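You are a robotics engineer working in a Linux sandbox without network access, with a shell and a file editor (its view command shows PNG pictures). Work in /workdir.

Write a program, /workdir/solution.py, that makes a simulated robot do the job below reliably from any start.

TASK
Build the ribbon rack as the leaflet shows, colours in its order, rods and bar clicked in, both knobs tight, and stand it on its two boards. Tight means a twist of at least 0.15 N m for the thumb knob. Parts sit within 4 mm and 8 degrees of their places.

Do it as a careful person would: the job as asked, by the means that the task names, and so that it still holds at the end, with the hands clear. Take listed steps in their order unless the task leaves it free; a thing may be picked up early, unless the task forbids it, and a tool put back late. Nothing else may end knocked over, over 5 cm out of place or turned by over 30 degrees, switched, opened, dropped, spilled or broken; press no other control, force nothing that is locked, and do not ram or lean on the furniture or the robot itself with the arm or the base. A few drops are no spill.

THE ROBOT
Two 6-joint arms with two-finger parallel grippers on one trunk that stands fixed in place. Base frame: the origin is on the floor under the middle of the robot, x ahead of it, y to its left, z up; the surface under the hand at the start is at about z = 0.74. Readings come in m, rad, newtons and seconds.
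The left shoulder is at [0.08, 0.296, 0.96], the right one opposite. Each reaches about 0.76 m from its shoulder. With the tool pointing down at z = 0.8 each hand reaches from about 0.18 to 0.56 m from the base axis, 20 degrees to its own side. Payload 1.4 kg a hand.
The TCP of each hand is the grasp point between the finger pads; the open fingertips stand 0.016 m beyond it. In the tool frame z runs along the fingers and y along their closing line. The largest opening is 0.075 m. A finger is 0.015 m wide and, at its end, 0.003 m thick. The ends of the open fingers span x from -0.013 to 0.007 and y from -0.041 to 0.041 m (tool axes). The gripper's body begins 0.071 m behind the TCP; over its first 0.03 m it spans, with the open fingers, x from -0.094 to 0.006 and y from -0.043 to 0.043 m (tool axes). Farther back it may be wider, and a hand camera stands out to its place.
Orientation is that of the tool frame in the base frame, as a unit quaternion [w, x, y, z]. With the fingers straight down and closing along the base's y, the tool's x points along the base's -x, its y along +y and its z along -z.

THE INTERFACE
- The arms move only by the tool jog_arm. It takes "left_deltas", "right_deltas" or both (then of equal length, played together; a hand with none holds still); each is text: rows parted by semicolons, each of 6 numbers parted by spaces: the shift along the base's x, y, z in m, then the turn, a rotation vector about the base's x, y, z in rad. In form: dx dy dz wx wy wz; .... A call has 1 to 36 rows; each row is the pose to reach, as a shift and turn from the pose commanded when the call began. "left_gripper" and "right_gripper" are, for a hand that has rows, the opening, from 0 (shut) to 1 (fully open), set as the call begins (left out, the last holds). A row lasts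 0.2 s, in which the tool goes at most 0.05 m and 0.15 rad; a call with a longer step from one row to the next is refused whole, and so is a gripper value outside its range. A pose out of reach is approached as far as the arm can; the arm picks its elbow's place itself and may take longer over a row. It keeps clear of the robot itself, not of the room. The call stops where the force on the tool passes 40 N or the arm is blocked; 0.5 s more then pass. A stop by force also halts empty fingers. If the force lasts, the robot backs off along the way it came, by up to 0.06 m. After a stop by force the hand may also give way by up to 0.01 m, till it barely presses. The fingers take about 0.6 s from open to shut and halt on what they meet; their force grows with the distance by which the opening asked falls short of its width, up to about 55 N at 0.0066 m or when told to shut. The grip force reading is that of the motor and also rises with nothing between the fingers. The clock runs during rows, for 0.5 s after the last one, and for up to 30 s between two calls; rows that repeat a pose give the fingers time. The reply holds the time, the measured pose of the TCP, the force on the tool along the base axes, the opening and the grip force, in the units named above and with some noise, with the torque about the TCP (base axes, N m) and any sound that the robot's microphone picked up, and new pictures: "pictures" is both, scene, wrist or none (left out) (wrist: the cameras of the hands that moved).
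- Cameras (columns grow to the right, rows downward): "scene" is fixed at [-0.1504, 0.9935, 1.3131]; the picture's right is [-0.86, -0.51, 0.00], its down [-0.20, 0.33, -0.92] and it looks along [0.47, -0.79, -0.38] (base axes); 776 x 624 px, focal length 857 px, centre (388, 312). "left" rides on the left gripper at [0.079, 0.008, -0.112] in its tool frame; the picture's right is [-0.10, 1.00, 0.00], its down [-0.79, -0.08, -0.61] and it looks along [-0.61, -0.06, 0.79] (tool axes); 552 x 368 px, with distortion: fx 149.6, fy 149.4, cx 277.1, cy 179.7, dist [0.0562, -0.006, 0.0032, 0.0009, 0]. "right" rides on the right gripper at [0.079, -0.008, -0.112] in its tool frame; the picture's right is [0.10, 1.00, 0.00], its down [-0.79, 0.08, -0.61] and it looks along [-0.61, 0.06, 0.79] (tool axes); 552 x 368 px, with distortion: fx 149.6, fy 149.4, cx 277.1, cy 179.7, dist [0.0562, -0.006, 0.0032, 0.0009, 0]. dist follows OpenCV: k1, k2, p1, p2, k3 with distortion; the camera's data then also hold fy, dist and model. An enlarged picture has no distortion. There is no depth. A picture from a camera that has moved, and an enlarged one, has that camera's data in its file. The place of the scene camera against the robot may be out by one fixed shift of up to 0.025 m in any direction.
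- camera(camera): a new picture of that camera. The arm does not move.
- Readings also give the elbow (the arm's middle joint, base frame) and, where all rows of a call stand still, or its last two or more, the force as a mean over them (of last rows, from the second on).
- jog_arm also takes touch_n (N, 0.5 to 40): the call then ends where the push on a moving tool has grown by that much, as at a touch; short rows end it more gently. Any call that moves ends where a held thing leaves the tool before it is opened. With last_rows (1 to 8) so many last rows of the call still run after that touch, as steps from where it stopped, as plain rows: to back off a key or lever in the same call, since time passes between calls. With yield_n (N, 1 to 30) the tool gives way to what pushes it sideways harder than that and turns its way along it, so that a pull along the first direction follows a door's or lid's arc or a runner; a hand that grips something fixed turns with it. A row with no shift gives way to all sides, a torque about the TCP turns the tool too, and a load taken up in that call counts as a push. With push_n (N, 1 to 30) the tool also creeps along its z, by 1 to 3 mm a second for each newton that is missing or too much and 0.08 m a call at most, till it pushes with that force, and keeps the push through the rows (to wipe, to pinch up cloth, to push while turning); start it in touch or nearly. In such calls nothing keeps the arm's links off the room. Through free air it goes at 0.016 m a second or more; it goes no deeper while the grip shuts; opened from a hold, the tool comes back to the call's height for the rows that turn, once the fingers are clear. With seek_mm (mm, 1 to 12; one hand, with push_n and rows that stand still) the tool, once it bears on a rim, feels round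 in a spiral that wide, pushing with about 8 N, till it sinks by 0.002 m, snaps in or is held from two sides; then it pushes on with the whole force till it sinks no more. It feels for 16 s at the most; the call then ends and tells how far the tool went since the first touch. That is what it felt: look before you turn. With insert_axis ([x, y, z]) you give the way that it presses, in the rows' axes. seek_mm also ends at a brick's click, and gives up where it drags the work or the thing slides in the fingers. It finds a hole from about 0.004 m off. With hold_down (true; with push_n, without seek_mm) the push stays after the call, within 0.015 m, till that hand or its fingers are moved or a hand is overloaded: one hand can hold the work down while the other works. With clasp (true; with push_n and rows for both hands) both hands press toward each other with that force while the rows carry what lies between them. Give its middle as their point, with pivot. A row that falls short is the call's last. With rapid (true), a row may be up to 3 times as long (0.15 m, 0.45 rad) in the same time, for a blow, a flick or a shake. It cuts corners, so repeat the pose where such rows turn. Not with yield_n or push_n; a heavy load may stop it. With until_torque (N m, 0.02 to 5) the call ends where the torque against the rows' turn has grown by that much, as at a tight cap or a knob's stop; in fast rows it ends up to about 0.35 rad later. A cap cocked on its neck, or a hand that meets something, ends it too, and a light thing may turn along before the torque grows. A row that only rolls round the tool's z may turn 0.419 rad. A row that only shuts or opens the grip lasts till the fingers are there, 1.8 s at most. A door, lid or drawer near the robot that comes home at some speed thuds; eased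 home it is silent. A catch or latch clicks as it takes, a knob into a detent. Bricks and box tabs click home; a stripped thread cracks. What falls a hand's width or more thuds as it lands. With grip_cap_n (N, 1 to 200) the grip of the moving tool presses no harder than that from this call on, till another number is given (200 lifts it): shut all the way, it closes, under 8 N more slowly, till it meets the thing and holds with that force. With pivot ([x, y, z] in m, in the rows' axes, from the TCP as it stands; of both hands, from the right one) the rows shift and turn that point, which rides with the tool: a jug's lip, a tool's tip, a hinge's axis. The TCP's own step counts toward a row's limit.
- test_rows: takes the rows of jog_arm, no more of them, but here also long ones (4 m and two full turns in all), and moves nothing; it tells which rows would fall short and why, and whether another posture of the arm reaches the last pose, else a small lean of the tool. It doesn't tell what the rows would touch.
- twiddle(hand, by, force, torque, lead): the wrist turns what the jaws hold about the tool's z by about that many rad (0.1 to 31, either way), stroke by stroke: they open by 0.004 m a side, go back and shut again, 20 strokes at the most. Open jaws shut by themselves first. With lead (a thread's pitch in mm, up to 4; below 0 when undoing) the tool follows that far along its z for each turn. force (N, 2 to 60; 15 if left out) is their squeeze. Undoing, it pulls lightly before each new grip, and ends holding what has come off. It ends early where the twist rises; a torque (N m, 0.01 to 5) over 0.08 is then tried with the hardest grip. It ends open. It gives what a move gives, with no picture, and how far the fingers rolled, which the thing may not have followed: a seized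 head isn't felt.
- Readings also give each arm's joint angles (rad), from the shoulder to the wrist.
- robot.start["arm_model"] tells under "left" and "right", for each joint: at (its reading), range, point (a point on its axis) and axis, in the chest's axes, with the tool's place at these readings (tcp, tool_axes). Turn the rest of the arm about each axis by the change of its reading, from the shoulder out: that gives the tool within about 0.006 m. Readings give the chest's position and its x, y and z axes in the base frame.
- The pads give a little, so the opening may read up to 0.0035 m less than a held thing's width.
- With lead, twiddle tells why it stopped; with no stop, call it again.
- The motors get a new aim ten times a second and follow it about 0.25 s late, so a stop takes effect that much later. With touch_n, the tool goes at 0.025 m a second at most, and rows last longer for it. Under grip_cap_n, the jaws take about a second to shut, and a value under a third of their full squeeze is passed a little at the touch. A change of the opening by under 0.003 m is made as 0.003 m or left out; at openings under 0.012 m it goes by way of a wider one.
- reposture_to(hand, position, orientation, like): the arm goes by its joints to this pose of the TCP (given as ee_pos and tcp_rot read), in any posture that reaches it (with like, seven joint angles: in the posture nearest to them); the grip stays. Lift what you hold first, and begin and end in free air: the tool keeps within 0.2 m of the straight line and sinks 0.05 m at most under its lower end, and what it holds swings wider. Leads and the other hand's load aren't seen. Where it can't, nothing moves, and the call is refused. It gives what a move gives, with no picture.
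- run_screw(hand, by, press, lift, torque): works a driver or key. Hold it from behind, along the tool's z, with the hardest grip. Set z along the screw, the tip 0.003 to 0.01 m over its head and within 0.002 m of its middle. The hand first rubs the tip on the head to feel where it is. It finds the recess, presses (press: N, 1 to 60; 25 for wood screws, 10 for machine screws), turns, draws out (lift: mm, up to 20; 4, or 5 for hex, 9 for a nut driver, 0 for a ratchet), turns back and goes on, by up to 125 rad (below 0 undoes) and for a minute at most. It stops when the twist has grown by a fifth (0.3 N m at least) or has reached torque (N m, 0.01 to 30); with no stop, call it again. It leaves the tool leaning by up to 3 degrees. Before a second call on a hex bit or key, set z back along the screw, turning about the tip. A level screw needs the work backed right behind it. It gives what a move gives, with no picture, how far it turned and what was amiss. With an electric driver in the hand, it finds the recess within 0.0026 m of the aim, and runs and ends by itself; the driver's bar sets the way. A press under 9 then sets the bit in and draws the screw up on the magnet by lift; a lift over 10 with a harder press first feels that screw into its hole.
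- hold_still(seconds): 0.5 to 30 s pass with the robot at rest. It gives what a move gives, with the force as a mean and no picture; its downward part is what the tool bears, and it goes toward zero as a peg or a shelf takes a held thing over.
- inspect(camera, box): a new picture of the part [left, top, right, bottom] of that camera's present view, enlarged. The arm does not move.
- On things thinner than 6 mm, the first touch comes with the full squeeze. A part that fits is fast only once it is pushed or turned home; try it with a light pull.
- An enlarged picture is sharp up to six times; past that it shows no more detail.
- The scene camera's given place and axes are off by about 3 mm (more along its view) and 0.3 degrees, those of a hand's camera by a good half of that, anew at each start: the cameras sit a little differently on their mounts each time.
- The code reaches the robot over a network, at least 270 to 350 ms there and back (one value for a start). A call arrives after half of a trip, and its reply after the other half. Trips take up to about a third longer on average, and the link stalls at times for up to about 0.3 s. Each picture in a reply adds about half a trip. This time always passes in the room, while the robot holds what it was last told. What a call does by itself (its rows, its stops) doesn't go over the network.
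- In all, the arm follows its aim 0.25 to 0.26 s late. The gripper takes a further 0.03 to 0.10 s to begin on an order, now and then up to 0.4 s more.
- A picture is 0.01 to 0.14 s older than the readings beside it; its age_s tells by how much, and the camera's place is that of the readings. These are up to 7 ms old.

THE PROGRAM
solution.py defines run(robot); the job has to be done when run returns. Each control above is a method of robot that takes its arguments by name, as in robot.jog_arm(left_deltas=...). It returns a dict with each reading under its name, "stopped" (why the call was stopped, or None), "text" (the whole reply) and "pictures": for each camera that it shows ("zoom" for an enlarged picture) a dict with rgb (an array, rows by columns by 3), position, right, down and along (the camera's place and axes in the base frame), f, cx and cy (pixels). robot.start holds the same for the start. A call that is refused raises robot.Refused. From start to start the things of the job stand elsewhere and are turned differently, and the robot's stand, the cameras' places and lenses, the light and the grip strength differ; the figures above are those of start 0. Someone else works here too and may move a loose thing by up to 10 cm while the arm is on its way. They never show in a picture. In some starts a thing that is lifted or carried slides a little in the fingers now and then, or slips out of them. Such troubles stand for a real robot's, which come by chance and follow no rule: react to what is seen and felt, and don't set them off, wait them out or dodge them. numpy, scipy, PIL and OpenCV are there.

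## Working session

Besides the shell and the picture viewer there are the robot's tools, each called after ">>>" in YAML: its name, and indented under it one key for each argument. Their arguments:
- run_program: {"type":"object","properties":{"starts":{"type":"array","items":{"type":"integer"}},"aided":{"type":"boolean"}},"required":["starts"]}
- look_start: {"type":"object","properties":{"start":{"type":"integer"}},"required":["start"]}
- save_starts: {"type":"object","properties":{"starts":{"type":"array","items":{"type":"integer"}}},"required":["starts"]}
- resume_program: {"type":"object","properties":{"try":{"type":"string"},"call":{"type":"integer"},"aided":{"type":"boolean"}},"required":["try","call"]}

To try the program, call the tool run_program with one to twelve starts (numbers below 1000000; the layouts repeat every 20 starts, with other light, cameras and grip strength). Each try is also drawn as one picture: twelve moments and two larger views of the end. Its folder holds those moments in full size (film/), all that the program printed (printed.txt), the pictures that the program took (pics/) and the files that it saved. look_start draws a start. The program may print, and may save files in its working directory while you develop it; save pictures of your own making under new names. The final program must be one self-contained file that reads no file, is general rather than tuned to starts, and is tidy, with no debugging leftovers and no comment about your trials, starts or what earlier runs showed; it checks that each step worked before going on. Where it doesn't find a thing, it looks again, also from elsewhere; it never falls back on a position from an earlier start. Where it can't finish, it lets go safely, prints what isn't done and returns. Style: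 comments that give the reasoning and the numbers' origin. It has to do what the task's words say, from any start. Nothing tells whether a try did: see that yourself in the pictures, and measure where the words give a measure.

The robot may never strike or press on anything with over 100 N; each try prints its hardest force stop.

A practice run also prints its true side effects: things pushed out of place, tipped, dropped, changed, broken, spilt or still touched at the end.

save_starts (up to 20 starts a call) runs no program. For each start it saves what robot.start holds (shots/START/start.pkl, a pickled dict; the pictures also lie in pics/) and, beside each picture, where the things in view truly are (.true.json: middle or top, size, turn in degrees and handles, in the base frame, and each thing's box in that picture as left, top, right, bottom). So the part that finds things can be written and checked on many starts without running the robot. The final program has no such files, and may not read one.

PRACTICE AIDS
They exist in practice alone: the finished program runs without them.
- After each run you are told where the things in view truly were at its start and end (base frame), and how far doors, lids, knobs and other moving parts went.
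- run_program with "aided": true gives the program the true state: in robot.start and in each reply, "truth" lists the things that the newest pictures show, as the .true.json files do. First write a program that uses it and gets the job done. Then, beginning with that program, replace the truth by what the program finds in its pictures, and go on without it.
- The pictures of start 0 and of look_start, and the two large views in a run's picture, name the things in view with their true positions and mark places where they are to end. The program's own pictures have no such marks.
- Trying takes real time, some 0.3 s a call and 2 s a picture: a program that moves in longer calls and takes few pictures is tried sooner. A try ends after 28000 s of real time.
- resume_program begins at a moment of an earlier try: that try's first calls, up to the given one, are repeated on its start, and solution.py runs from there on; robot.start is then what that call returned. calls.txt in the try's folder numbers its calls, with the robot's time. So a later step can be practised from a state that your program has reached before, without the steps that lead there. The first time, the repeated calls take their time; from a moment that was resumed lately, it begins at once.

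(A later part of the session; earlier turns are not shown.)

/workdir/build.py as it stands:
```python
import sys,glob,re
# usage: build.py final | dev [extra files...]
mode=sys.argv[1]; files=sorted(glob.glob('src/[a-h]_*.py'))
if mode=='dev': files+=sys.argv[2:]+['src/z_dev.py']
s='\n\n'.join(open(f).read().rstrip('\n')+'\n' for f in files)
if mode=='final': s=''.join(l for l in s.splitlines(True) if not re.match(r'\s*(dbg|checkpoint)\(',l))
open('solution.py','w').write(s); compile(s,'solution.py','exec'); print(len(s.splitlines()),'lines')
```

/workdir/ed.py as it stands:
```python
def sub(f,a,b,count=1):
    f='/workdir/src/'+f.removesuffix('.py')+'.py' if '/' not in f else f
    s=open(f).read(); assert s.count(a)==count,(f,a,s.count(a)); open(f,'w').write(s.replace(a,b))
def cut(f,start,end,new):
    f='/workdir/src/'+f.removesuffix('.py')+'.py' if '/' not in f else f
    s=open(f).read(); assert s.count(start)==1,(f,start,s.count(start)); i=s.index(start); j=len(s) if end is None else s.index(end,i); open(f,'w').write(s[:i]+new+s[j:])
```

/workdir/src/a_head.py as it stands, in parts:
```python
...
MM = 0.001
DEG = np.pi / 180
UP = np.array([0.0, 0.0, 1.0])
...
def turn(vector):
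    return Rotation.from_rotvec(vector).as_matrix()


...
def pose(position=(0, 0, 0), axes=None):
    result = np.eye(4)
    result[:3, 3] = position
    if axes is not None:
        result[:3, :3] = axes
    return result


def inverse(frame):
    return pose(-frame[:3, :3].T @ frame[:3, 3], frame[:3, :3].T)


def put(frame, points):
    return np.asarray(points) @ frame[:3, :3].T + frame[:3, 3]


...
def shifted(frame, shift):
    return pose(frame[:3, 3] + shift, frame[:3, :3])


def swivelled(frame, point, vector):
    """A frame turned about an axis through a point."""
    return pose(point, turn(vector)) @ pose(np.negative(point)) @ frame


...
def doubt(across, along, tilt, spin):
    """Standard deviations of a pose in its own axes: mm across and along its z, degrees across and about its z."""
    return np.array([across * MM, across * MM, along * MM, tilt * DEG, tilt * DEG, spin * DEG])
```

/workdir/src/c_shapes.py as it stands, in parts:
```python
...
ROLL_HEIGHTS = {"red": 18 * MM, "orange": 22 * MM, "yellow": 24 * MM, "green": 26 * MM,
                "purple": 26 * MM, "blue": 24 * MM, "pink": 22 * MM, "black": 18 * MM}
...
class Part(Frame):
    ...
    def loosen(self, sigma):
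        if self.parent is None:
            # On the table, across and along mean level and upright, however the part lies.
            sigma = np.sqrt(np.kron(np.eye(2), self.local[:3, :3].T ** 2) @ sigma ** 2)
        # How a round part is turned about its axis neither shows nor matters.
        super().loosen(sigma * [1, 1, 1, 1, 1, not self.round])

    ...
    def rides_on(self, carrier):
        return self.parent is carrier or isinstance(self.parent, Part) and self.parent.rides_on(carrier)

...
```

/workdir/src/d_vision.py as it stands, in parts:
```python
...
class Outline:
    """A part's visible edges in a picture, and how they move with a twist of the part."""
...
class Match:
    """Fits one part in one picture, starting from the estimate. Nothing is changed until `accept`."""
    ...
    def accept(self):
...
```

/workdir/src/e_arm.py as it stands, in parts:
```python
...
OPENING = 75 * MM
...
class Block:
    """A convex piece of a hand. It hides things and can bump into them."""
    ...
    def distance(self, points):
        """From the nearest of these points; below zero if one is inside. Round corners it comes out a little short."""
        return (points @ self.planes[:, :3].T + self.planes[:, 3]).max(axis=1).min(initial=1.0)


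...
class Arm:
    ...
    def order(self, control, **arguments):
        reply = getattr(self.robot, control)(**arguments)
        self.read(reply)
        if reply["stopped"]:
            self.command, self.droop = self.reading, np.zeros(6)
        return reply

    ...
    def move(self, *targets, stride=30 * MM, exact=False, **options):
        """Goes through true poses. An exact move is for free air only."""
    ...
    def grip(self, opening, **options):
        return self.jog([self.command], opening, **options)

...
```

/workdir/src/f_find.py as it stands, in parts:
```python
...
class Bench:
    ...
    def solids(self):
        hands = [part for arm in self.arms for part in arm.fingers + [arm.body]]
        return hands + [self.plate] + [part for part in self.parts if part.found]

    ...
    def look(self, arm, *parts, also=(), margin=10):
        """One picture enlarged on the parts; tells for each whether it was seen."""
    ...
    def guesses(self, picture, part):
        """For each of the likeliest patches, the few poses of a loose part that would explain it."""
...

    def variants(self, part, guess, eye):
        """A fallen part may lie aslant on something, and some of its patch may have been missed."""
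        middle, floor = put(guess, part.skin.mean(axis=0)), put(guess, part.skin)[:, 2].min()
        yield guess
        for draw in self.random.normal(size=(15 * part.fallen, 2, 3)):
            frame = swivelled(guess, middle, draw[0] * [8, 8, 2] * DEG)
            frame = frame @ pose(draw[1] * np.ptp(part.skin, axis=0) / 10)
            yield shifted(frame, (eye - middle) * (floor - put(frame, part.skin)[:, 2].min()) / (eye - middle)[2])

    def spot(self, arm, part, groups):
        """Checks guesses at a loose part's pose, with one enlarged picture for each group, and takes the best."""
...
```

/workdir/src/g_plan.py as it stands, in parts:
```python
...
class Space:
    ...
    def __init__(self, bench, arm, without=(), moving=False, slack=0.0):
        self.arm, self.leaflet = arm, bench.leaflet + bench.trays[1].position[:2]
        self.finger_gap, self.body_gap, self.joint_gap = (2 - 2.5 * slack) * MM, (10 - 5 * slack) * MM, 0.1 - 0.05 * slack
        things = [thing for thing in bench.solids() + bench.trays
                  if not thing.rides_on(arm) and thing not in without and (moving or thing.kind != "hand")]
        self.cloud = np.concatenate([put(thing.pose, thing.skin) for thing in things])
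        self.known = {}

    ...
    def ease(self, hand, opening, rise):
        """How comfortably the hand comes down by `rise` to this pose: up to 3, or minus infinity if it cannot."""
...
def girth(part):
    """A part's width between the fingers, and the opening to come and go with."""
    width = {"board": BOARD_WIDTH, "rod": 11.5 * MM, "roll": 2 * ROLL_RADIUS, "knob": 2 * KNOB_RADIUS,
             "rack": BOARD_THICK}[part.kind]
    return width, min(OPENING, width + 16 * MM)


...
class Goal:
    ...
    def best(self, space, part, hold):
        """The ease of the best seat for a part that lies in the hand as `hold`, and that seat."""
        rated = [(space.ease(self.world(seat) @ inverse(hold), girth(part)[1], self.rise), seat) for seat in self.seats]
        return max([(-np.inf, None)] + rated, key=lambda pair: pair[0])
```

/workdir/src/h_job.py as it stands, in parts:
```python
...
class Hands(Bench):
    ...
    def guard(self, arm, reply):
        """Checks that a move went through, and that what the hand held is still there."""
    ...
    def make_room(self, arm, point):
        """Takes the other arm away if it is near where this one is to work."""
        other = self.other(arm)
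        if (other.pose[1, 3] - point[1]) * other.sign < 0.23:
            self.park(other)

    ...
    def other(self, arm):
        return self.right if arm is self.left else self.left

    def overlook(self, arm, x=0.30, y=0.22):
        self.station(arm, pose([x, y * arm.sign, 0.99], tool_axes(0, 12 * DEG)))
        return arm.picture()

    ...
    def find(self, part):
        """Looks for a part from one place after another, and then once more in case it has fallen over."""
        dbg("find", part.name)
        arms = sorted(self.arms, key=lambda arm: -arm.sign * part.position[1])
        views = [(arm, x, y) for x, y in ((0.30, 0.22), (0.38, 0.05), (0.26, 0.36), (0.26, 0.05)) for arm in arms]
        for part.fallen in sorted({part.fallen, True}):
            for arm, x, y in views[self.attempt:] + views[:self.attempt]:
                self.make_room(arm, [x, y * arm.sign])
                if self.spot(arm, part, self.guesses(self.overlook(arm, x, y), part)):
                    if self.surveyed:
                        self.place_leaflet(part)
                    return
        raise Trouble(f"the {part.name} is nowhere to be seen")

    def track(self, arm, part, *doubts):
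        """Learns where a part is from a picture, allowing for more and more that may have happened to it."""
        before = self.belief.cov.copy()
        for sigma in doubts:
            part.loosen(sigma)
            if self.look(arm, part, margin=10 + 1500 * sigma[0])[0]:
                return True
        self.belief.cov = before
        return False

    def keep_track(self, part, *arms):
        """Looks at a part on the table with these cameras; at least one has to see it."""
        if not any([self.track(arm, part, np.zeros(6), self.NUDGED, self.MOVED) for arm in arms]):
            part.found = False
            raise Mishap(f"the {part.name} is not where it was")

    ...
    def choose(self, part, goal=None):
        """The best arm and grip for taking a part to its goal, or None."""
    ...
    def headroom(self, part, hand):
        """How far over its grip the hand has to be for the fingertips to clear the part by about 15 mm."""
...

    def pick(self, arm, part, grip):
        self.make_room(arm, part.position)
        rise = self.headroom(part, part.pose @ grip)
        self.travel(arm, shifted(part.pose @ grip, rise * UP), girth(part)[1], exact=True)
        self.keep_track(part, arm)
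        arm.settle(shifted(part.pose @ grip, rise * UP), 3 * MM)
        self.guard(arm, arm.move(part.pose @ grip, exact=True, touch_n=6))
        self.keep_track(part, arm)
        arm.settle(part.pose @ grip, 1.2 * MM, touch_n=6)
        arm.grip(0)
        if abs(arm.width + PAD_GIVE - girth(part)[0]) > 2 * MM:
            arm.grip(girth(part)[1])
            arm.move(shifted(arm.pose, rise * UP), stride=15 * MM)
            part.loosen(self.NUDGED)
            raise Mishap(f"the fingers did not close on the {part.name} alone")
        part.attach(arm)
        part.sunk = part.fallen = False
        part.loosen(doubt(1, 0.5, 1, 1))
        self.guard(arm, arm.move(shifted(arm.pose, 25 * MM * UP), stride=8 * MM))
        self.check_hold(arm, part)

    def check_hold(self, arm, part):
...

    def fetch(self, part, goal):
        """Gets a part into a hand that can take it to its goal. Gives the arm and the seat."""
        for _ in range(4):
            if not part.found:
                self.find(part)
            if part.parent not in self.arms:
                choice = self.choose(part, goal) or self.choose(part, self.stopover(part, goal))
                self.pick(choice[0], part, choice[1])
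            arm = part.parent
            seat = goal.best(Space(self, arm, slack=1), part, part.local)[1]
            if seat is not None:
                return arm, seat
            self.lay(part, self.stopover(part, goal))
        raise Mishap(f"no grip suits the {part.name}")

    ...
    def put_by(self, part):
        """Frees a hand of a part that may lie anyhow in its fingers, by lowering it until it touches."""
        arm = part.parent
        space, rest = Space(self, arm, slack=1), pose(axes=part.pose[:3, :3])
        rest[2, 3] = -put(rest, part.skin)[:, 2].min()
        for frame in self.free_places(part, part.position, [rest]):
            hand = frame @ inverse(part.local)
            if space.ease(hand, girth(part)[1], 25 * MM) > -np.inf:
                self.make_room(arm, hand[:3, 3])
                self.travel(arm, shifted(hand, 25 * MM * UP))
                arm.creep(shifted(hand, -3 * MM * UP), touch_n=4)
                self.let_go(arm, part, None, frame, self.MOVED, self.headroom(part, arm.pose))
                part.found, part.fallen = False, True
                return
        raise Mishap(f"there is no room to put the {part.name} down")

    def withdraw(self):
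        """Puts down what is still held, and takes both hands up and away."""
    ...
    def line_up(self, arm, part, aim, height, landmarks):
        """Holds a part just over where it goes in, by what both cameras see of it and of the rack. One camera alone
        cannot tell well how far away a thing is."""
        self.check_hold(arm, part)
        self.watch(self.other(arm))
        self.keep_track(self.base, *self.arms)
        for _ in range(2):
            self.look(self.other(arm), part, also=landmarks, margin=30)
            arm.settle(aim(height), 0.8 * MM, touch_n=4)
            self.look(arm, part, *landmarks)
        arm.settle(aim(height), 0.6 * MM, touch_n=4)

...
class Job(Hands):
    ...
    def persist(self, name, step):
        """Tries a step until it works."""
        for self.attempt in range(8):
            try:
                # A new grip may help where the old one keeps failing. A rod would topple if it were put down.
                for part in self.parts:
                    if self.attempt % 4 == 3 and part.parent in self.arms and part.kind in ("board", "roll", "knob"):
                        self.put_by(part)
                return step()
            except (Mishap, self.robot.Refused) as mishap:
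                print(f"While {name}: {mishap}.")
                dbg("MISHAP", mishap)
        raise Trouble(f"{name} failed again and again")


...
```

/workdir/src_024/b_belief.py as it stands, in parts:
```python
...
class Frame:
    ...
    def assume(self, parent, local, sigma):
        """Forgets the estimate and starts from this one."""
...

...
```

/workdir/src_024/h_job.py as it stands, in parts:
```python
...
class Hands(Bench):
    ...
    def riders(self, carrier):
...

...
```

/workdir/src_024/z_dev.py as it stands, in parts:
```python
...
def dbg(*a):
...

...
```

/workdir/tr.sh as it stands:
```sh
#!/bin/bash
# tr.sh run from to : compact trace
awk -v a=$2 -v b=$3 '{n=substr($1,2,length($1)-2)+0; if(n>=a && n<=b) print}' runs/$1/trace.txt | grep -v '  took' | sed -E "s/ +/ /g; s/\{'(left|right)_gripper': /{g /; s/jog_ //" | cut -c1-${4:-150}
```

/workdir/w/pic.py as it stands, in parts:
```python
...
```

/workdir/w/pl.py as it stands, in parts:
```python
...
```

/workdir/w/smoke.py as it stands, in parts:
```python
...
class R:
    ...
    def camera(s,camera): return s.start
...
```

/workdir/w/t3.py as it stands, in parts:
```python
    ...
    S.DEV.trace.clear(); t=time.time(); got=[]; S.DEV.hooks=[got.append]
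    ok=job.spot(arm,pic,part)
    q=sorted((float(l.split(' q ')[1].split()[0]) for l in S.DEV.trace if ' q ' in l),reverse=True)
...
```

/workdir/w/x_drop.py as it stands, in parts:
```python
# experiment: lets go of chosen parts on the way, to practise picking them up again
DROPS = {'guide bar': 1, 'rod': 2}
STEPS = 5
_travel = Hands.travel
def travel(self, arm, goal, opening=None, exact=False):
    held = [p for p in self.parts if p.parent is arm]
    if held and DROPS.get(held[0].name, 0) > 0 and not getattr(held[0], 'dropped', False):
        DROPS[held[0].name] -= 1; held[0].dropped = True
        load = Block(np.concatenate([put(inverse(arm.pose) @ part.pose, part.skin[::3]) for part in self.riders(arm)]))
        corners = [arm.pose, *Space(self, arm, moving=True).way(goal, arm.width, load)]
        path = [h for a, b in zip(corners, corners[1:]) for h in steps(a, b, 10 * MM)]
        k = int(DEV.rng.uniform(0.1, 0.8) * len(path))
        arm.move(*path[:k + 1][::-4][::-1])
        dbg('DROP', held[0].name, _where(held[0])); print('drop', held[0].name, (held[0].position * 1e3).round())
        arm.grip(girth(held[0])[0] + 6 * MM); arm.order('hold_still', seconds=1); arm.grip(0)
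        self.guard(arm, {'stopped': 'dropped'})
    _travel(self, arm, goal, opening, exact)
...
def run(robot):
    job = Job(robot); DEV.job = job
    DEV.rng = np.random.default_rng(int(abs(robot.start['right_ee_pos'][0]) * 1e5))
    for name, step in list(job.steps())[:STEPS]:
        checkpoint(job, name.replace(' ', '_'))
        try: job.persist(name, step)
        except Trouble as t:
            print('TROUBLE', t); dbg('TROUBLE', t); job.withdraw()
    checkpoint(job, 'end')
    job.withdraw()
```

```bash
cd /workdir && cat > w/e2.py <<'EOF'
import sys; sys.path.insert(0,'/workdir')
from ed import *
sub('h_job','''                if self.spot(arm, part, self.guesses(self.overlook(arm, x, y), part)):
                    if self.surveyed:
''','''                self.spot(arm, part, self.guesses(self.overlook(arm, x, y), part))
                if part.found and part.round and part.on_side:
                    self.examine(part)
                if part.found:
                    if self.surveyed:
''')
sub('h_job','''    def track(self, arm, part, *doubts):''','''    def examine(self, part):
        """Checks a part on its side from close by, where it shows better which end is which."""
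        choice = self.choose(part)
        if choice is None:
            part.found = False
            return
        arm, hand = choice[0], part.pose @ choice[1]
        self.make_room(arm, part.position)
        self.travel(arm, shifted(hand, (self.headroom(part, hand) + 20 * MM) * UP), OPENING)
        flip = pose(2 * part.skin[:, 2].mean() * UP, turn([np.pi, 0, 0]))
        self.spot(arm, part, [[part.pose, part.pose @ flip]])

    def track(self, arm, part, *doubts):''')
sub('h_job','''        self.guard(arm, arm.move(shifted(arm.pose, 25 * MM * UP), stride=8 * MM))
        self.check_hold(arm, part)
''','''        self.guard(arm, arm.move(shifted(arm.pose, 25 * MM * UP), stride=8 * MM))
''')
sub('h_job','''            arm = part.parent
            seat = goal.best(''','''            arm = part.parent
            self.check_hold(arm, part)
            seat = goal.best(''')
sub('h_job','''                # A new grip may help where the old one keeps failing. A rod would topple if it were put down.
                for part in self.parts:
                    if self.attempt % 4 == 3 and part.parent in self.arms and part.kind in ("board", "roll", "knob"):
''','''                # A new grip may help where the old one keeps failing.
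                for part in self.parts:
                    if self.attempt % 4 == 3 and part.parent in self.arms and part.kind != "rack":
''')
sub('h_job','''            if space.ease(hand, girth(part)[1], 25 * MM) > -np.inf:
                self.make_room(arm, hand[:3, 3])
                self.travel(arm, shifted(hand, 25 * MM * UP))
''','''            if space.ease(hand, girth(part)[1], 40 * MM) > -np.inf:
                self.make_room(arm, hand[:3, 3])
                self.travel(arm, shifted(hand, 40 * MM * UP))
''')
sub('/workdir/w/x_drop.py',"arm.grip(girth(held[0])[0] + 6 * MM); arm.order('hold_still', seconds=1); arm.grip(0)","arm.grip(OPENING); arm.move(shifted(arm.pose, 60 * MM * UP)); arm.grip(0)")
sub('/workdir/w/x_drop.py',"print('TROUBLE', t); dbg('TROUBLE', t); job.withdraw()","print('TROUBLE', t); dbg('TROUBLE', t); job.withdraw(); job.attempt = 0")
EOF
python w/e2.py; python build.py dev; cd w; (for i in "0 1 2 3 4 5 6 7 8 9" "10 11 12 13 14 15 16 17 18 19"; do python pl.py q $i & done; wait); cd ..;  python build.py dev w/x_drop.py
```

```text
1978 lines
10 26s [320.  47.] r0 r22 r32 r32 l18 l18 l-18 l28 l18 l-18 l28 l18 r10 r-15 r0
0 27s [320.  70.] l-10 r22 r32 r32 l18 l18 r28 l18 l18 l18 l18 l18 r10 r12 r0
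11 24s [320.  10.] r0 r22 r32 r32 r18 r8 l-18 l18 l18 l-18 l28 l28 r10 r12 r-15
1 29s [320.  15.] r-10*7 r22 r32 r32 l18 r18 l28 l18 l18 r18 l18 l8 r10 r12 r0
12 24s [320.  46.] l-10 r22 r32 r32 l18 l18 l18 l18 l18 l18 l28 l18 r10 r12 r0
2 22s [320.  70.] r20 r22 r32 r32 l18 l18 l18 l18 l18 l18 l18 l18 r10 r12 r0
13 21s [320.  67.] l38 r22 r32 r32 l18 l18 l18 l28 l18 l18 l28 l18 r10 r12 r0
3 24s [320.  97.] r-10*7 r22 r32 r32 l18 l18 l18 l18 l18 l18 l28 l8 r0 r12 r12
14 22s [320.  70.] r0 r22 r32 r32 l18 r18 l-18 l28 l18 l-18 l28 l18 r10 r12 r0
4 22s [320.  81.] l10 r22 r32 r32 l18 l18 r18 l18 l18 l18 l18 l18 r10 r12 r12
15 25s [320.  70.] r-10*7 r22 r32 r32 l18 l18 r28 l28 l18 l18 l28 l18 r10 r12 r0
5 24s [320.  10.] r0 r22 r32 r32 r18 l18 l-18 l18 l18 l-18 l18 l28 r10 r12 r0
16 21s [320.  70.] l0 r22 r32 r32 l18 l18 l-18 l18 l18 l-18 l18 l18 r10 r-15 r-15
6 21s [320.  70.] l0 r22 r32 r32 l18 l18 l-18 l28 l18 l-18 l28 l18 r10 r12 r0
17 23s [320.  70.] r10 r22 r32 r32 l18 l18 r18 l18 l18 l18 l28 l18 r10 r12 r0
7 21s [320.  70.] l0 r22 r32 r32 l18 l18 l-18 l18 l18 l-18 l18 l18 r10 r12 r0
18 23s [320.  70.] l38 r22 r32 r32 l18 l18 l18 l18 l18 l18 l28 l18 r10 r12 r0
8 24s [320.  85.] l0 r22 r32 r32 l18 l18 r28 l18 l18 l8 l18 l8 r10 r12 r0
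19 22s [320.  70.] r0 r22 r32 r32 l18 r18 l-18 l18 l18 l-18 l28 l18 r10 r-15 r0
9 23s [320.  68.] l-10 r22 r32 r32 l18 l18 l-18 l28 l18 l-18 l28 l18 r10 r12 r0
2008 lines
```

>>> run_program:
  starts: [35,37,26]
  aided: true

```text
start 35: the program ran to its end; ended at 779 s after 297 calls; force stops 0; side effects: none; picture: runs/027_start35/film.png
truly, at the start (base frame, m): rack end board middle [0.404, -0.039, 0.747], turned 79.0 degrees; closing board middle [0.348, -0.168, 0.751], turned -88.0 degrees; ribbon roll middle [0.356, 0.223, 0.753], turned -83.0 degrees; ribbon roll middle [0.508, 0.326, 0.755], turned -83.0 degrees; ribbon roll middle [0.264, 0.296, 0.756], turned -83.0 degrees; ribbon roll middle [0.437, 0.233, 0.757], turned -83.0 degrees; ribbon roll middle [0.345, 0.306, 0.757], turned -83.0 degrees; ribbon roll middle [0.274, 0.212, 0.756], turned -83.0 degrees; ribbon roll middle [0.427, 0.316, 0.755], turned -83.0 degrees; ribbon roll middle [0.518, 0.243, 0.753], turned -83.0 degrees; reel rod middle [0.495, -0.199, 0.81], turned -88.0 degrees; thumb knob middle [0.322, -0.24, 0.751], turned -128.0 degrees; reel rod middle [0.497, -0.254, 0.81], turned -88.0 degrees; thumb knob middle [0.358, -0.369, 0.747], turned 111.0 degrees; guide bar middle [0.493, -0.144, 0.804], turned -88.0 degrees; reel tray middle [0.391, 0.269, 0.745], turned -83.0 degrees
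truly, at the end (base frame, m): rack end board middle [0.324, 0.0, 0.747], turned -88.0 degrees; closing board middle [0.348, -0.168, 0.751], turned -88.0 degrees; ribbon roll middle [0.356, 0.223, 0.753], turned -83.0 degrees; ribbon roll middle [0.508, 0.326, 0.755], turned -83.0 degrees; ribbon roll middle [0.264, 0.296, 0.756], turned -83.0 degrees; ribbon roll middle [0.437, 0.233, 0.757], turned -83.0 degrees; ribbon roll middle [0.345, 0.306, 0.757], turned -83.0 degrees; ribbon roll middle [0.274, 0.212, 0.756], turned -83.0 degrees; ribbon roll middle [0.427, 0.316, 0.755], turned -83.0 degrees; ribbon roll middle [0.518, 0.243, 0.753], turned -83.0 degrees; reel rod middle [0.308, 0.002, 0.807], turned 173.0 degrees; thumb knob middle [0.321, -0.24, 0.751], turned -129.0 degrees; reel rod middle [0.374, 0.004, 0.807], turned 148.0 degrees; thumb knob middle [0.358, -0.369, 0.747], turned 111.0 degrees; guide bar middle [0.256, 0.001, 0.8], turned 20.0 degrees; reel tray middle [0.391, 0.269, 0.745], turned -83.0 degrees
drop guide bar [325. -55. 778.]
While clicking the guide bar into the bar hole: the guide bar is not in the fingers.
drop rod [342. -50. 798.]
While clicking the rod into the middle hole: the rod is not in the fingers.
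drop rod [ 417. -115.  780.]
While clicking the rod into the far hole: the rod is not in the fingers.
While clicking the rod into the far hole: the rod is not where it was.
calls 297 pics 137 cpu 96

start 37: the program ran to its end; ended at 741 s after 259 calls; force stops 0; side effects: none; picture: runs/027_start37/film.png
truly, at the start (base frame, m): rack end board middle [0.42, 0.005, 0.747], turned -1.0 degrees; closing board middle [0.361, -0.218, 0.751], turned -90.0 degrees; ribbon roll middle [0.361, 0.176, 0.753], turned -87.0 degrees; ribbon roll middle [0.52, 0.268, 0.755], turned -87.0 degrees; ribbon roll middle [0.274, 0.255, 0.756], turned -87.0 degrees; ribbon roll middle [0.442, 0.18, 0.757], turned -87.0 degrees; ribbon roll middle [0.356, 0.26, 0.757], turned -87.0 degrees; ribbon roll middle [0.279, 0.172, 0.756], turned -87.0 degrees; ribbon roll middle [0.438, 0.264, 0.755], turned -87.0 degrees; ribbon roll middle [0.524, 0.184, 0.753], turned -87.0 degrees; reel rod middle [0.507, -0.255, 0.81], turned -90.0 degrees; thumb knob middle [0.489, -0.392, 0.747], turned -138.0 degrees; reel rod middle [0.507, -0.31, 0.81], turned -90.0 degrees; thumb knob middle [0.314, -0.276, 0.751], turned -29.0 degrees; guide bar middle [0.507, -0.2, 0.804], turned -90.0 degrees; reel tray middle [0.399, 0.22, 0.745], turned -87.0 degrees
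truly, at the end (base frame, m): rack end board middle [0.31, -0.007, 0.747], turned -88.0 degrees; closing board middle [0.361, -0.218, 0.751], turned -90.0 degrees; ribbon roll middle [0.361, 0.176, 0.753], turned -87.0 degrees; ribbon roll middle [0.52, 0.268, 0.755], turned -87.0 degrees; ribbon roll middle [0.274, 0.255, 0.756], turned -87.0 degrees; ribbon roll middle [0.442, 0.18, 0.757], turned -87.0 degrees; ribbon roll middle [0.356, 0.26, 0.757], turned -87.0 degrees; ribbon roll middle [0.279, 0.172, 0.756], turned -87.0 degrees; ribbon roll middle [0.438, 0.264, 0.755], turned -87.0 degrees; ribbon roll middle [0.524, 0.184, 0.753], turned -87.0 degrees; reel rod middle [0.36, -0.003, 0.807], turned -15.0 degrees; thumb knob middle [0.489, -0.392, 0.747], turned -138.0 degrees; reel rod middle [0.294, -0.005, 0.807], turned 109.0 degrees; thumb knob middle [0.314, -0.276, 0.751], turned -29.0 degrees; guide bar middle [0.204, 0.059, 0.746], turned -177.0 degrees; rod tray middle [0.395, -0.255, 0.749], turned -90.0 degrees
drop guide bar [ 380. -108.  778.]
While clicking the guide bar into the bar hole: the guide bar is not in the fingers.
While clicking the guide bar into the bar hole: the guide bar cannot be taken to its place.
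While clicking the guide bar into the bar hole: the guide bar cannot be taken to its place.
While clicking the guide bar into the bar hole: the guide bar cannot be taken to its place.
While clicking the guide bar into the bar hole: the guide bar cannot be taken to its place.
While clicking the guide bar into the bar hole: the fingers did not close on the guide bar alone.
While clicking the guide bar into the bar hole: the guide bar is not in the fingers.
TROUBLE the guide bar is nowhere to be seen
drop rod [ 422. -187.  796.]
While clicking the rod into the middle hole: the rod is not in the fingers.
drop rod [ 489. -229.  779.]
While clicking the rod into the far hole: the rod is not in the fingers.
calls 259 pics 129 cpu 205

start 26: the program ran to its end; ended at 570 s after 222 calls; force stops 0; side effects: none; picture: runs/027_start26/film.png
truly, at the start (base frame, m): rack end board middle [0.327, -0.006, 0.747], turned -139.0 degrees; closing board middle [0.288, -0.175, 0.751], turned -90.0 degrees; ribbon roll middle [0.303, 0.181, 0.753], turned -85.0 degrees; ribbon roll middle [0.458, 0.28, 0.755], turned -85.0 degrees; ribbon roll middle [0.213, 0.257, 0.756], turned -85.0 degrees; ribbon roll middle [0.384, 0.189, 0.757], turned -85.0 degrees; ribbon roll middle [0.295, 0.265, 0.757], turned -85.0 degrees; ribbon roll middle [0.221, 0.173, 0.756], turned -85.0 degrees; ribbon roll middle [0.376, 0.272, 0.755], turned -85.0 degrees; ribbon roll middle [0.466, 0.196, 0.753], turned -85.0 degrees; reel rod middle [0.434, -0.212, 0.81], turned -90.0 degrees; thumb knob middle [0.361, -0.25, 0.751], turned 59.0 degrees; reel rod middle [0.434, -0.267, 0.81], turned -90.0 degrees; thumb knob middle [0.256, -0.36, 0.747], turned -178.0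 degrees; guide bar middle [0.434, -0.157, 0.804], turned -90.0 degrees; reel tray middle [0.34, 0.227, 0.745], turned -85.0 degrees
truly, at the end (base frame, m): rack end board middle [0.325, -0.011, 0.747], turned -91.0 degrees; closing board middle [0.288, -0.175, 0.751], turned -90.0 degrees; ribbon roll middle [0.303, 0.181, 0.753], turned -85.0 degrees; ribbon roll middle [0.458, 0.28, 0.755], turned -85.0 degrees; ribbon roll middle [0.213, 0.257, 0.756], turned -85.0 degrees; ribbon roll middle [0.384, 0.189, 0.757], turned -85.0 degrees; ribbon roll middle [0.295, 0.265, 0.757], turned -85.0 degrees; ribbon roll middle [0.221, 0.173, 0.756], turned -85.0 degrees; ribbon roll middle [0.376, 0.272, 0.755], turned -85.0 degrees; ribbon roll middle [0.466, 0.196, 0.753], turned -85.0 degrees; reel rod middle [0.375, -0.009, 0.807], turned 92.0 degrees; thumb knob middle [0.361, -0.25, 0.751], turned 59.0 degrees; reel rod middle [0.309, -0.008, 0.807], turned -22.0 degrees; thumb knob middle [0.256, -0.36, 0.747], turned -178.0 degrees; guide bar middle [0.257, -0.007, 0.8], turned -22.0 degrees; thumb nut middle [0.457, 0.563, 0.75], turned -90.0 degrees
drop guide bar [305. -51. 778.]
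While clicking the guide bar into the bar hole: the guide bar is not in the fingers.
drop rod [346. -92. 780.]
While clicking the rod into the middle hole: the rod is not in the fingers.
drop rod [ 404. -131.  780.]
While clicking the rod into the far hole: the rod is not in the fingers.
calls 222 pics 94 cpu 60
```

```bash
cd /workdir && cat > ev.sh <<'EOF'
#!/bin/bash
# ev.sh run [from to] : events
awk -v a=${2:-0} -v b=${3:-99999} '{n=substr($1,2,length($1)-2)+0; if(n>=a && n<=b) print}' runs/$1/trace.txt | grep "DROP\|MISHAP\|=====\|choose\|] find\|TROUBLE" | cut -c1-120 | awk -F'choose' '{ if (NF>1) {c++; if (c<=2) print; last=$0} else {if (c>2) print "  ... " c " chooses, last " last; c=0; print}}'
EOF
chmod +x ev.sh; ./ev.sh 027_start37 50 175; grep "took guide" runs/027_start37/trace.txt | sed -n '4,30p'
```

```text
[52] MISHAP the guide bar is not in the fingers
[52] find guide bar
[58] choose guide bar 3.88 right [458. -73. 765.] yaw 19 pitch 13
[60] choose guide bar -inf
  ... 3 chooses, last [60] choose guide bar -inf
[60] MISHAP the guide bar cannot be taken to its place
[60] find guide bar
[65] choose guide bar 3.89 right [409. -89. 801.] yaw 16 pitch 9
[67] choose guide bar -inf left [431. -91. 800.] yaw -160 pitch -12
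  ... 261 chooses, last [67] choose guide bar -inf left [431. -91. 800.] yaw -160 pitch -12
[67] MISHAP the guide bar cannot be taken to its place
[67] find guide bar
[71] choose guide bar 4.40 right [442. -81. 771.] yaw 19 pitch 12
[74] choose guide bar -inf
  ... 3 chooses, last [74] choose guide bar -inf
[74] MISHAP the guide bar cannot be taken to its place
[74] find guide bar
[77] choose guide bar 4.67 right [428. -92. 761.] yaw 20 pitch 0
[79] choose guide bar -inf
  ... 3 chooses, last [79] choose guide bar -inf
[79] MISHAP the guide bar cannot be taken to its place
[79] find guide bar
[82] choose guide bar 4.89 right [457. -73. 761.] yaw 18 pitch -1
[84] choose guide bar -inf left [435. -90. 762.] yaw 23 pitch 34
  ... 6 chooses, last [84] choose guide bar 6.53 right [455. -82. 766.] yaw 23 pitch 6
[96] MISHAP the fingers did not close on the guide bar alone
[96] choose guide bar 5.28 right [462. -80. 766.] yaw 19 pitch -5
[124] MISHAP the guide bar is not in the fingers
[124] find guide bar
[131] choose guide bar -inf
[136] choose guide bar -inf
  ... 7 chooses, last [162] choose guide bar -inf
[162] TROUBLE the guide bar is nowhere to be seen
[164] ===== clicking_the_rod_into_the_middle_hole t 478 cpu 188
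[164] choose rod 6.64 right [ 505. -314.  824.] yaw -0 pitch 32
[173] DROP rod [ 422.2 -186.8  795.7] yaw 20.3 tilt 1.1
[48]       took guide bar [ 511.1 -205.2  777.4] yaw 0.1 tilt 1.5
[58]       took guide bar [389.  -95.7 753.8] yaw -98.6 tilt 91.9
[60]       took guide bar [ 397.2 -104.4  731. ] yaw -6.6 tilt 82.2
[65]       took guide bar [373.6 -99.4 800.5] yaw 170.3 tilt 109.0
[67]       took guide bar [ 378.  -109.9  806.7] yaw 168.5 tilt 111.6
[71]       took guide bar [390.9 -98.3 759.9] yaw 115.6 tilt 92.7
[74]       took guide bar [483.8 -71.3 740.1] yaw 84.9 tilt 99.6
[77]       took guide bar [ 392.3 -104.8  746.9] yaw 110.1 tilt 89.9
[79]       took guide bar [483.1 -70.8 738. ] yaw 49.0 tilt 100.8
[82]       took guide bar [386.3 -96.  748.1] yaw -160.8 tilt 91.2
[84]       took guide bar [ 388.6 -110.4  743.8] yaw -39.8 tilt 84.0
[88]       took guide bar [ 391.7 -104.8  738.9] yaw -33.0 tilt 81.4
[92]       took guide bar [ 393.6 -103.8  737.7] yaw -27.4 tilt 79.4
[99]       took guide bar [ 391.6 -106.1  736.5] yaw -29.4 tilt 80.0
[102]       took guide bar [ 391.6 -106.   736.7] yaw -29.8 tilt 80.2
[106]       took guide bar [ 390.5 -106.3  757.4] yaw -46.3 tilt 84.8
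[109]       took guide bar [251.7  -9.6 779.7] yaw 89.7 tilt 1.0
[115]       took guide bar [251.6 -10.1 768.4] yaw 90.0 tilt 0.4
[119]       took guide bar [251.6  -9.5 769.8] yaw 90.0 tilt 0.3
[131]       took guide bar [286.2 459.8 725.7] yaw -7.7 tilt 98.0
[136]       took guide bar [ 596.2 -226.5  756. ] yaw -130.3 tilt 100.1
[139]       took guide bar [212.9  16.4 750. ] yaw 13.0 tilt 89.4
[147]       took guide bar [508.3 456.3 731.3] yaw -64.9 tilt 79.0
[153]       took guide bar [211.6   5.3 741. ] yaw 125.2 tilt 84.4
[156]       took guide bar [212.9  11.6 744.4] yaw -34.2 tilt 93.5
[162]       took guide bar [197.  102.1 740.7] yaw 127.4 tilt 86.4
```

```bash
cd /workdir && ./tr.sh 027_start37 104 126 150; cat > w/bestv.py <<'EOF'
EOF
python w/pic.py 3 027_start37:58 027_start37:60 027_start37:84 027_start37:102v 027_start37:106v 027_start37:109v
```

```text
[104] ~ r 1r [0. 0. 0.] 0.0° {g 0.0} -> [453.8 -80.3 765.4] F [-1. 0. 0.] w 8.5 t282 
[105] ~ r 7r [ 0.5 -0.1 25.2] 0.1° -> [452.9 -80.6 784.1] F [ 0. 0. -0.] w 8.5 t284 
[106] match guide bar q 0.80 n 142 s 2.7 mm [-0.3 0. 1.5] deg [-1.3 4. -0. ] f 357
[107] ~ r 36r [-205.2 55.6 67.5] 112.2° -> [249.3 -26. 856.8] F [ 0. 1. -1.] w 8.5 t294 
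[108] ~ r 4r [-0.2 -0.7 0.9] 0.4° -> [248.7 -25. 858.6] F [ 0. -0. 0.] w 8.5 t295 
[109] match guide bar q 0.77 n 149 s 2.1 mm [ 0.7 -2.1 -0.5] deg [-0.7 -0.4 0. ] f 363
[110] ~ l 22r [ 57. -87.7 -79.6] 91.1° {g 1.0} -> [306.3 270.3 908.8] F [1. 0. 0.] w 75.1 t301 
[111] match teal board q 0.95 n 340 s 1.5 mm [ 3.3 -3.3 0.8] deg [-0.1 -0.4 0.2] f 899
[112] match teal board q 0.83 n 126 s 1.0 mm [-0.6 -0.4 -0.8] deg [0.1 0.2 0.3] f 236
[113] match guide bar q 0.86 n 83 s 7.9 mm [ 1.7 -6.3 1.8] deg [-3.3 -1.3 0.5] f 566
[113] match teal board q 0.94 n 217 s 0.2 mm [ 0. -0. -0.] deg [0. 0. 0.] f 566
[114] ~ r 14r [ -0.2 -0.8 -11.5] 1.1° {'touch_n': 4} -> [248.3 -26. 846.6] F [ 1. -0. -0.] w 8.5 t307 
[115] match guide bar q 0.73 n 101 s 1.5 mm [ 0.3 -0.2 0. ] deg [-0.2 -0.2 0. ] f 242
[115] match teal board q 0.92 n 192 s 0.6 mm [ 0.2 0.2 -0.1] deg [0.1 0. 0.1] f 242
[116] match guide bar q 0.88 n 85 s 8.1 mm [ 1.9 -6.6 1.3] deg [-3.2 -1.2 0.8] f 570
[116] match teal board q 0.97 n 221 s 0.5 mm [0.1 0. 0. ] deg [ 0. 0. -0.] f 570
[117] ~ r 14r [ 0.3 -0. 0.1] 0.4° {'touch_n': 4} -> [248.4 -26.8 845.3] F [-0. 1. -0.] w 8.5 t312 
[118] ~ r 14r [0.2 0.5 1. ] 0.2° {'touch_n': 4} -> [248.7 -26.1 847.5] F [ 0. 0. -0.] w 8.5 t315 
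[119] match guide bar q 0.67 n 103 s 1.4 mm [ 0.2 -0.1 0. ] deg [-0.1 -0.1 0. ] f 240
[119] match teal board q 0.93 n 187 s 0.7 mm [-0.2 0.3 0.3] deg [0. 0. 0.1] f 240
[120] ~ r 14r [-0.2 0.2 -0.1] 0.3° {'touch_n': 4} -> [248.6 -25.8 847.5] F [ 0. 0. -0.] w 8.5 t320 
[121] ~ r 13r [-0.7 -0.8 -9.2] 0.1° -> [248.2 -25.3 841.3] F [ 1. -0. 0.] w 8.5 t323 
[121] feel guide bar [0. 0.] [0.52 0.73] [-0.28 0.6 3.22]
[122] ~ r 4r [ 0.2 -0.3 8. ] 0.0° -> [246.1 -26.7 846.7] F [ 0. -1. -0.] w 8.5 t325 
[123] match guide bar q 0.74 n 115 s 5.4 mm [ 3.2 -3. 0.4] deg [-1.5 -1.9 0.2] f 777
[123] match teal board q 0.92 n 289 s 0.2 mm [ 0.2 0. -0. ] deg [ 0. -0. 0.1] f 777
[124] ~ r 13r [ 0.2 0. -8.1] 0.0° -> [249.1 -26. 840.5] F [0. 0. 1.] w 0.0 t328 stopped in row 13 (right hand): the held thing left the tool; the comm
[124] MISHAP the guide bar is not in the fingers
[124] find guide bar
[125] ~ r 27r [ 31. -411.8 128.4] 116.8° {g 1.0} -> [ 280. -436.6 968.9] F [-0. 0. -0.] w 74.8 t335 
[126] ~ l 23r [ -50. -209.5 78.5] 91.9° {g 1.0} -> [256.1 60.7 987.7] F [-0. -0. -1.] w 75.1 t341 
```

View /workdir/w/m.png

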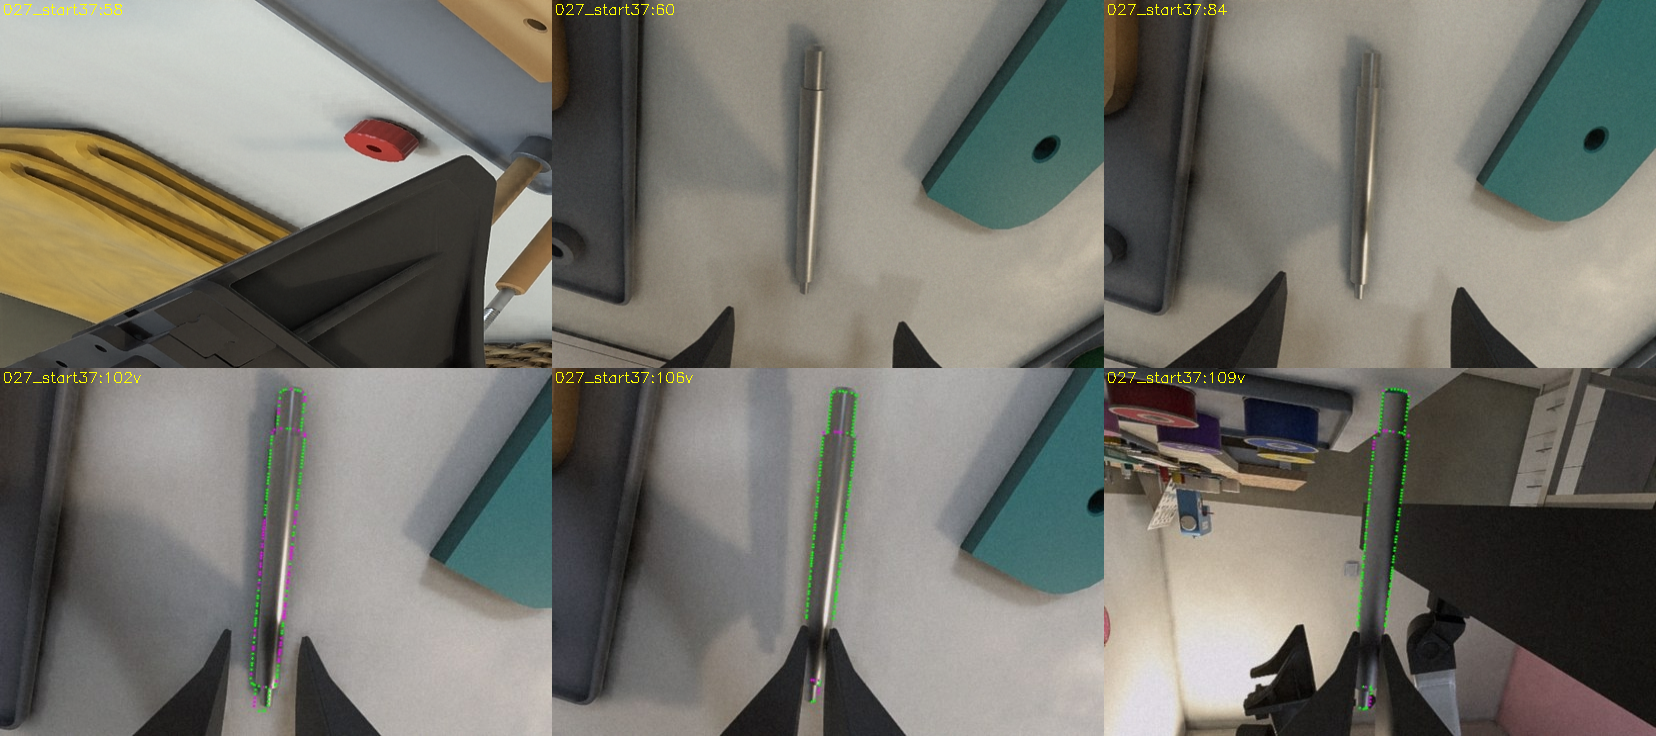

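```bash
cd /workdir && cat > w/e2.py <<'EOF'
import sys; sys.path.insert(0,'/workdir')
from ed import *
cut('f_find','    def variants(self, part, guess, eye):',None,'''    def cloud(self, without):
        """Points on the surfaces of all other things."""
        return np.concatenate([put(thing.pose, thing.skin) for thing in self.solids() + self.trays if thing not in without])

    def variants(self, part, guess, eye):
        """Poses to start a match from, each with its doubt. Some of a fallen part's patch may have been missed, and
        it may lie aslant where there is something to prop it up."""
        # A knob, or a part that has been moved, may lie on the table or on a tray.
        height = 2.5 if part.kind == "knob" or self.surveyed else 0.5
        flat = doubt(40, height, 1 if part.kind == "rod" else 0.2, 30)
        yield guess, flat
        shape, cloud = Block(part.skin[::3]), self.cloud([part] + self.riders(part))
        middle, floor = put(guess, part.skin.mean(axis=0)), put(guess, part.skin)[:, 2].min()
        for slide, tilt in self.random.normal(size=(15 * part.fallen, 2, 3)):
            frame = shifted(guess, guess[:3, :3] @ (slide * np.ptp(part.skin, axis=0) / 10) * [1, 1, 0])
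            if shape.distance(put(inverse(frame), cloud)) > 4 * MM:
                yield frame, flat
            else:
                frame = swivelled(frame, middle, tilt * [8, 8, 2] * DEG)
                rise = floor - put(frame, part.skin)[:, 2].min()
                yield shifted(frame, rise * (eye - middle) / (eye - middle)[2]), doubt(40, 4, 5, 30)

    def spot(self, arm, part, groups):
        """Checks guesses at a loose part's pose, with one enlarged picture for each group, and takes the best."""
        def suppose(frame, sigma):
            part.assume(None, frame, sigma)
            part.sunk = part.kind == "rod" and not part.on_side

        part.found, riders = False, self.riders(part)
        quality, best = self.GOOD + 0.1, None
        for group in groups:
            points = np.concatenate([put(guess, part.skin) for guess in group])
            picture = arm.picture(points, margin=14 + 2 * len(riders) + 10 * part.fallen)
            for start in [start for guess in group for start in self.variants(part, guess, arm.camera.position)]:
                suppose(*start)
                match = Match(picture, part, self.solids(), doubt(7, 7, 7, 5))
                # Where other things hide most of a part, the rest of it could be anything.
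                if match.quality > quality and match.count > 0.6 * len(Outline(picture, part, riders).points):
                    quality, best = match.quality, (start, match)
            if quality > 0.8:
                break
        if best is not None:
            suppose(*best[0])
            best[1].accept()
            part.found = True
''')
sub('g_plan','''        things = [thing for thing in bench.solids() + bench.trays
                  if not thing.rides_on(arm) and thing not in without and (moving or thing.kind != "hand")]
        self.cloud = np.concatenate([put(thing.pose, thing.skin) for thing in things])
''','''        self.cloud = bench.cloud([*without, *(thing for thing in bench.solids()
                                              if thing.rides_on(arm) or thing.kind == "hand" and not moving)])
''')
sub('h_job','''        self.keep_track(self.base, *self.arms)
        for _ in range(2):
            self.look(self.other(arm), part, also=landmarks, margin=30)
''','''        self.keep_track(self.base, *self.arms)
        for _ in range(2):
            self.track(self.other(arm), part, np.zeros(6), self.SLID_FAR, also=landmarks)
''')
sub('h_job','''    def track(self, arm, part, *doubts):
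''','''    def track(self, arm, part, *doubts, also=()):
''')
EOF
sed -n '/def track/,/def keep_track/p' src/h_job.py; grep -h "grip\|{'[lr].*_gripper': 0.0}" runs/024_start{3,5,7,18}/trace.txt | grep -o " w [0-9.]* " | sort | uniq -c | awk '{printf "%s:%s ",$3,$1}'
```

```text
    def track(self, arm, part, *doubts):
        """Learns where a part is from a picture, allowing for more and more that may have happened to it."""
        before = self.belief.cov.copy()
        for sigma in doubts:
            part.loosen(sigma)
            if self.look(arm, part, margin=10 + 1500 * sigma[0])[0]:
                return True
        self.belief.cov = before
        return False

    def keep_track(self, part, *arms):
10.7:6 10.9:2 13.3:4 15.0:1 15.2:1 16.1:1 16.5:1 23.6:2 23.7:9 23.8:7 23.9:3 24.0:3 24.1:7 24.2:5 24.3:3 24.4:7 24.5:4 24.6:7 24.7:13 24.8:13 25.0:1 26.2:1 26.3:2 26.4:1 27.0:2 27.5:1 27.6:1 27.7:1 27.8:6 27.9:1 29.9:1 30.1:1 30.2:1 30.3:1 37.6:1 37.7:6 37.8:1 41.0:1 41.1:2 41.3:1 41.5:1 41.6:1 41.8:1 41.9:2 44.4:2 44.5:4 44.6:8 44.7:11 44.8:17 44.9:9 45.0:9 45.1:5 45.2:4 45.4:2 45.5:1 49.4:1 49.6:1 49.7:1 49.9:2 50.0:3 50.2:6 50.3:3 50.4:2 50.5:3 50.6:1 50.7:4 50.8:1 50.9:4 56.9:1 57.2:1 57.3:8 63.4:1 63.5:1 63.6:7 63.7:2 63.8:5 63.9:1 64.0:5 64.2:3 64.3:3 64.4:3 64.5:1 67.5:1 67.6:2 67.7:6 67.8:6 68.0:6 68.1:7 68.2:4 68.3:1 68.4:3 68.5:3 69.9:1 70.0:1 70.2:3 70.3:4 70.4:1 74.4:1 74.5:2 74.6:9 74.7:3 74.9:14 75.0:20 75.1:12 9.5:1 9.6:2 9.8:1 
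```

```bash
cd /workdir && cat > w/e2.py <<'EOF'
import sys; sys.path.insert(0,'/workdir')
from ed import *
sub('h_job','''            self.track(self.other(arm), part, np.zeros(6), self.SLID_FAR, also=landmarks)
''','''            self.look(self.other(arm), part, also=landmarks, margin=30)
''')
sub('h_job','''    def track(self, arm, part, *doubts, also=()):
''','''    def track(self, arm, part, *doubts):
''')
sub('h_job','''        part.sunk = part.fallen = False
        part.loosen(doubt(1, 0.5, 1, 1))
''','''        part.loosen(self.SLID_FAR if part.fallen else doubt(1, 0.5, 1, 1))
        part.sunk = part.fallen = False
''')
sub('/workdir/w/x_drop.py',"""DROPS = {'guide bar': 1, 'rod': 2}
STEPS = 5""","""DROPS = {'teal board': 1, 'guide bar': 1, 'closing board': 1, 'knob': 2, **{c + ' roll': 1 for c in ROLL_HEIGHTS}}
STEPS = 50""")
sub('/workdir/w/x_drop.py',"uniform(0.1, 0.8)","uniform(0.1, 0.95)")
EOF
python w/e2.py; python build.py dev w/x_drop.py; cd w; sed -i 's/ok=job.spot(arm,pic,part)/job.spot(arm,part,job.guesses(pic,part)); ok=part.found/; s/^for r,n0,n,name in .*/for r,n0,n,name in (("026_start19",220,221,"rod"),("026_start19",226,227,"rod"),("026_start19",154,155,"bar"),("027_start37",76,77,"bar"),("027_start37",64,65,"bar"),("027_start37",70,71,"bar")):/' t3.py; python t3.py
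```

```text
2008 lines
026_start19 221 True 4.6s [0.79, 0.76, 0.76, 0.75, 0.75, 0.74, 0.74, 0.73, 0.72, 0.72, 0.71, 0.71, 0.63, 0.62] [336.7 -65.3 743.5] yaw -157.0 tilt 77.9 [-0.41 -0.89  0.21]
026_start19 227 True 3.8s [0.84, 0.78, 0.76, 0.76, 0.75, 0.73, 0.73, 0.72, 0.72, 0.71, 0.7, 0.7, 0.7, 0.69] [334.2 -66.2 748. ] yaw -101.8 tilt 77.8 [-0.42 -0.88  0.21]
026_start19 155 True 4.1s [0.72, 0.69, 0.69, 0.68, 0.67, 0.67, 0.66, 0.65, 0.65, 0.64, 0.63, 0.62, 0.62, 0.62] [ 395.5 -119.3  740. ] yaw 130.1 tilt 91.2 [ 0.86  0.5  -0.02]
027_start37 77 True 3.5s [0.93, 0.8, 0.78, 0.78, 0.77, 0.77, 0.77, 0.76, 0.75, 0.73, 0.72, 0.72, 0.71, 0.7] [ 393.3 -105.3  746.1] yaw 20.3 tilt 89.9 [0.94 0.35 0.  ]
027_start37 65 True 5.5s [0.93, 0.9, 0.86, 0.85, 0.79, 0.75, 0.74, 0.74, 0.73, 0.71, 0.71, 0.71, 0.71, 0.7] [ 677.3 -146.1  755.2] yaw -65.4 tilt 90.3 [ 0.87  0.49 -0.01]
027_start37 71 True 3.7s [0.94, 0.93, 0.93, 0.93, 0.92, 0.91, 0.9, 0.9, 0.89, 0.88, 0.88, 0.87, 0.87, 0.86] [ 394.2 -102.6  749.5] yaw 103.9 tilt 89.8 [0.94 0.35 0.  ]Traceback (most recent call last):
  File "/workdir/w/e2.py", line 3, in <module>
    sub('h_job','''            self.track(self.other(arm), part, np.zeros(6), self.SLID_FAR, also=landmarks)
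    ~~~^^^^^^^^^^^^^^^^^^^^^^^^^^^^^^^^^^^^^^^^^^^^^^^^^^^^^^^^^^^^^^^^^^^^^^^^^^^^^^^^^^^^^^^^^^^^^^^^^^^^^
    ''','''            self.look(self.other(arm), part, also=landmarks, margin=30)
    ^^^^^^^^^^^^^^^^^^^^^^^^^^^^^^^^^^^^^^^^^^^^^^^^^^^^^^^^^^^^^^^^^^^^^^^^^^^^^^
    ''')
    ^^^^
  File "/workdir/ed.py", line 3, in sub
    s=open(f).read(); assert s.count(a)==count,(f,a,s.count(a)); open(f,'w').write(s.replace(a,b))
                             ^^^^^^^^^^^^^^^^^
AssertionError: ('/workdir/src/h_job.py', '            self.track(self.other(arm), part, np.zeros(6), self.SLID_FAR, also=landmarks)\n', 0)
```

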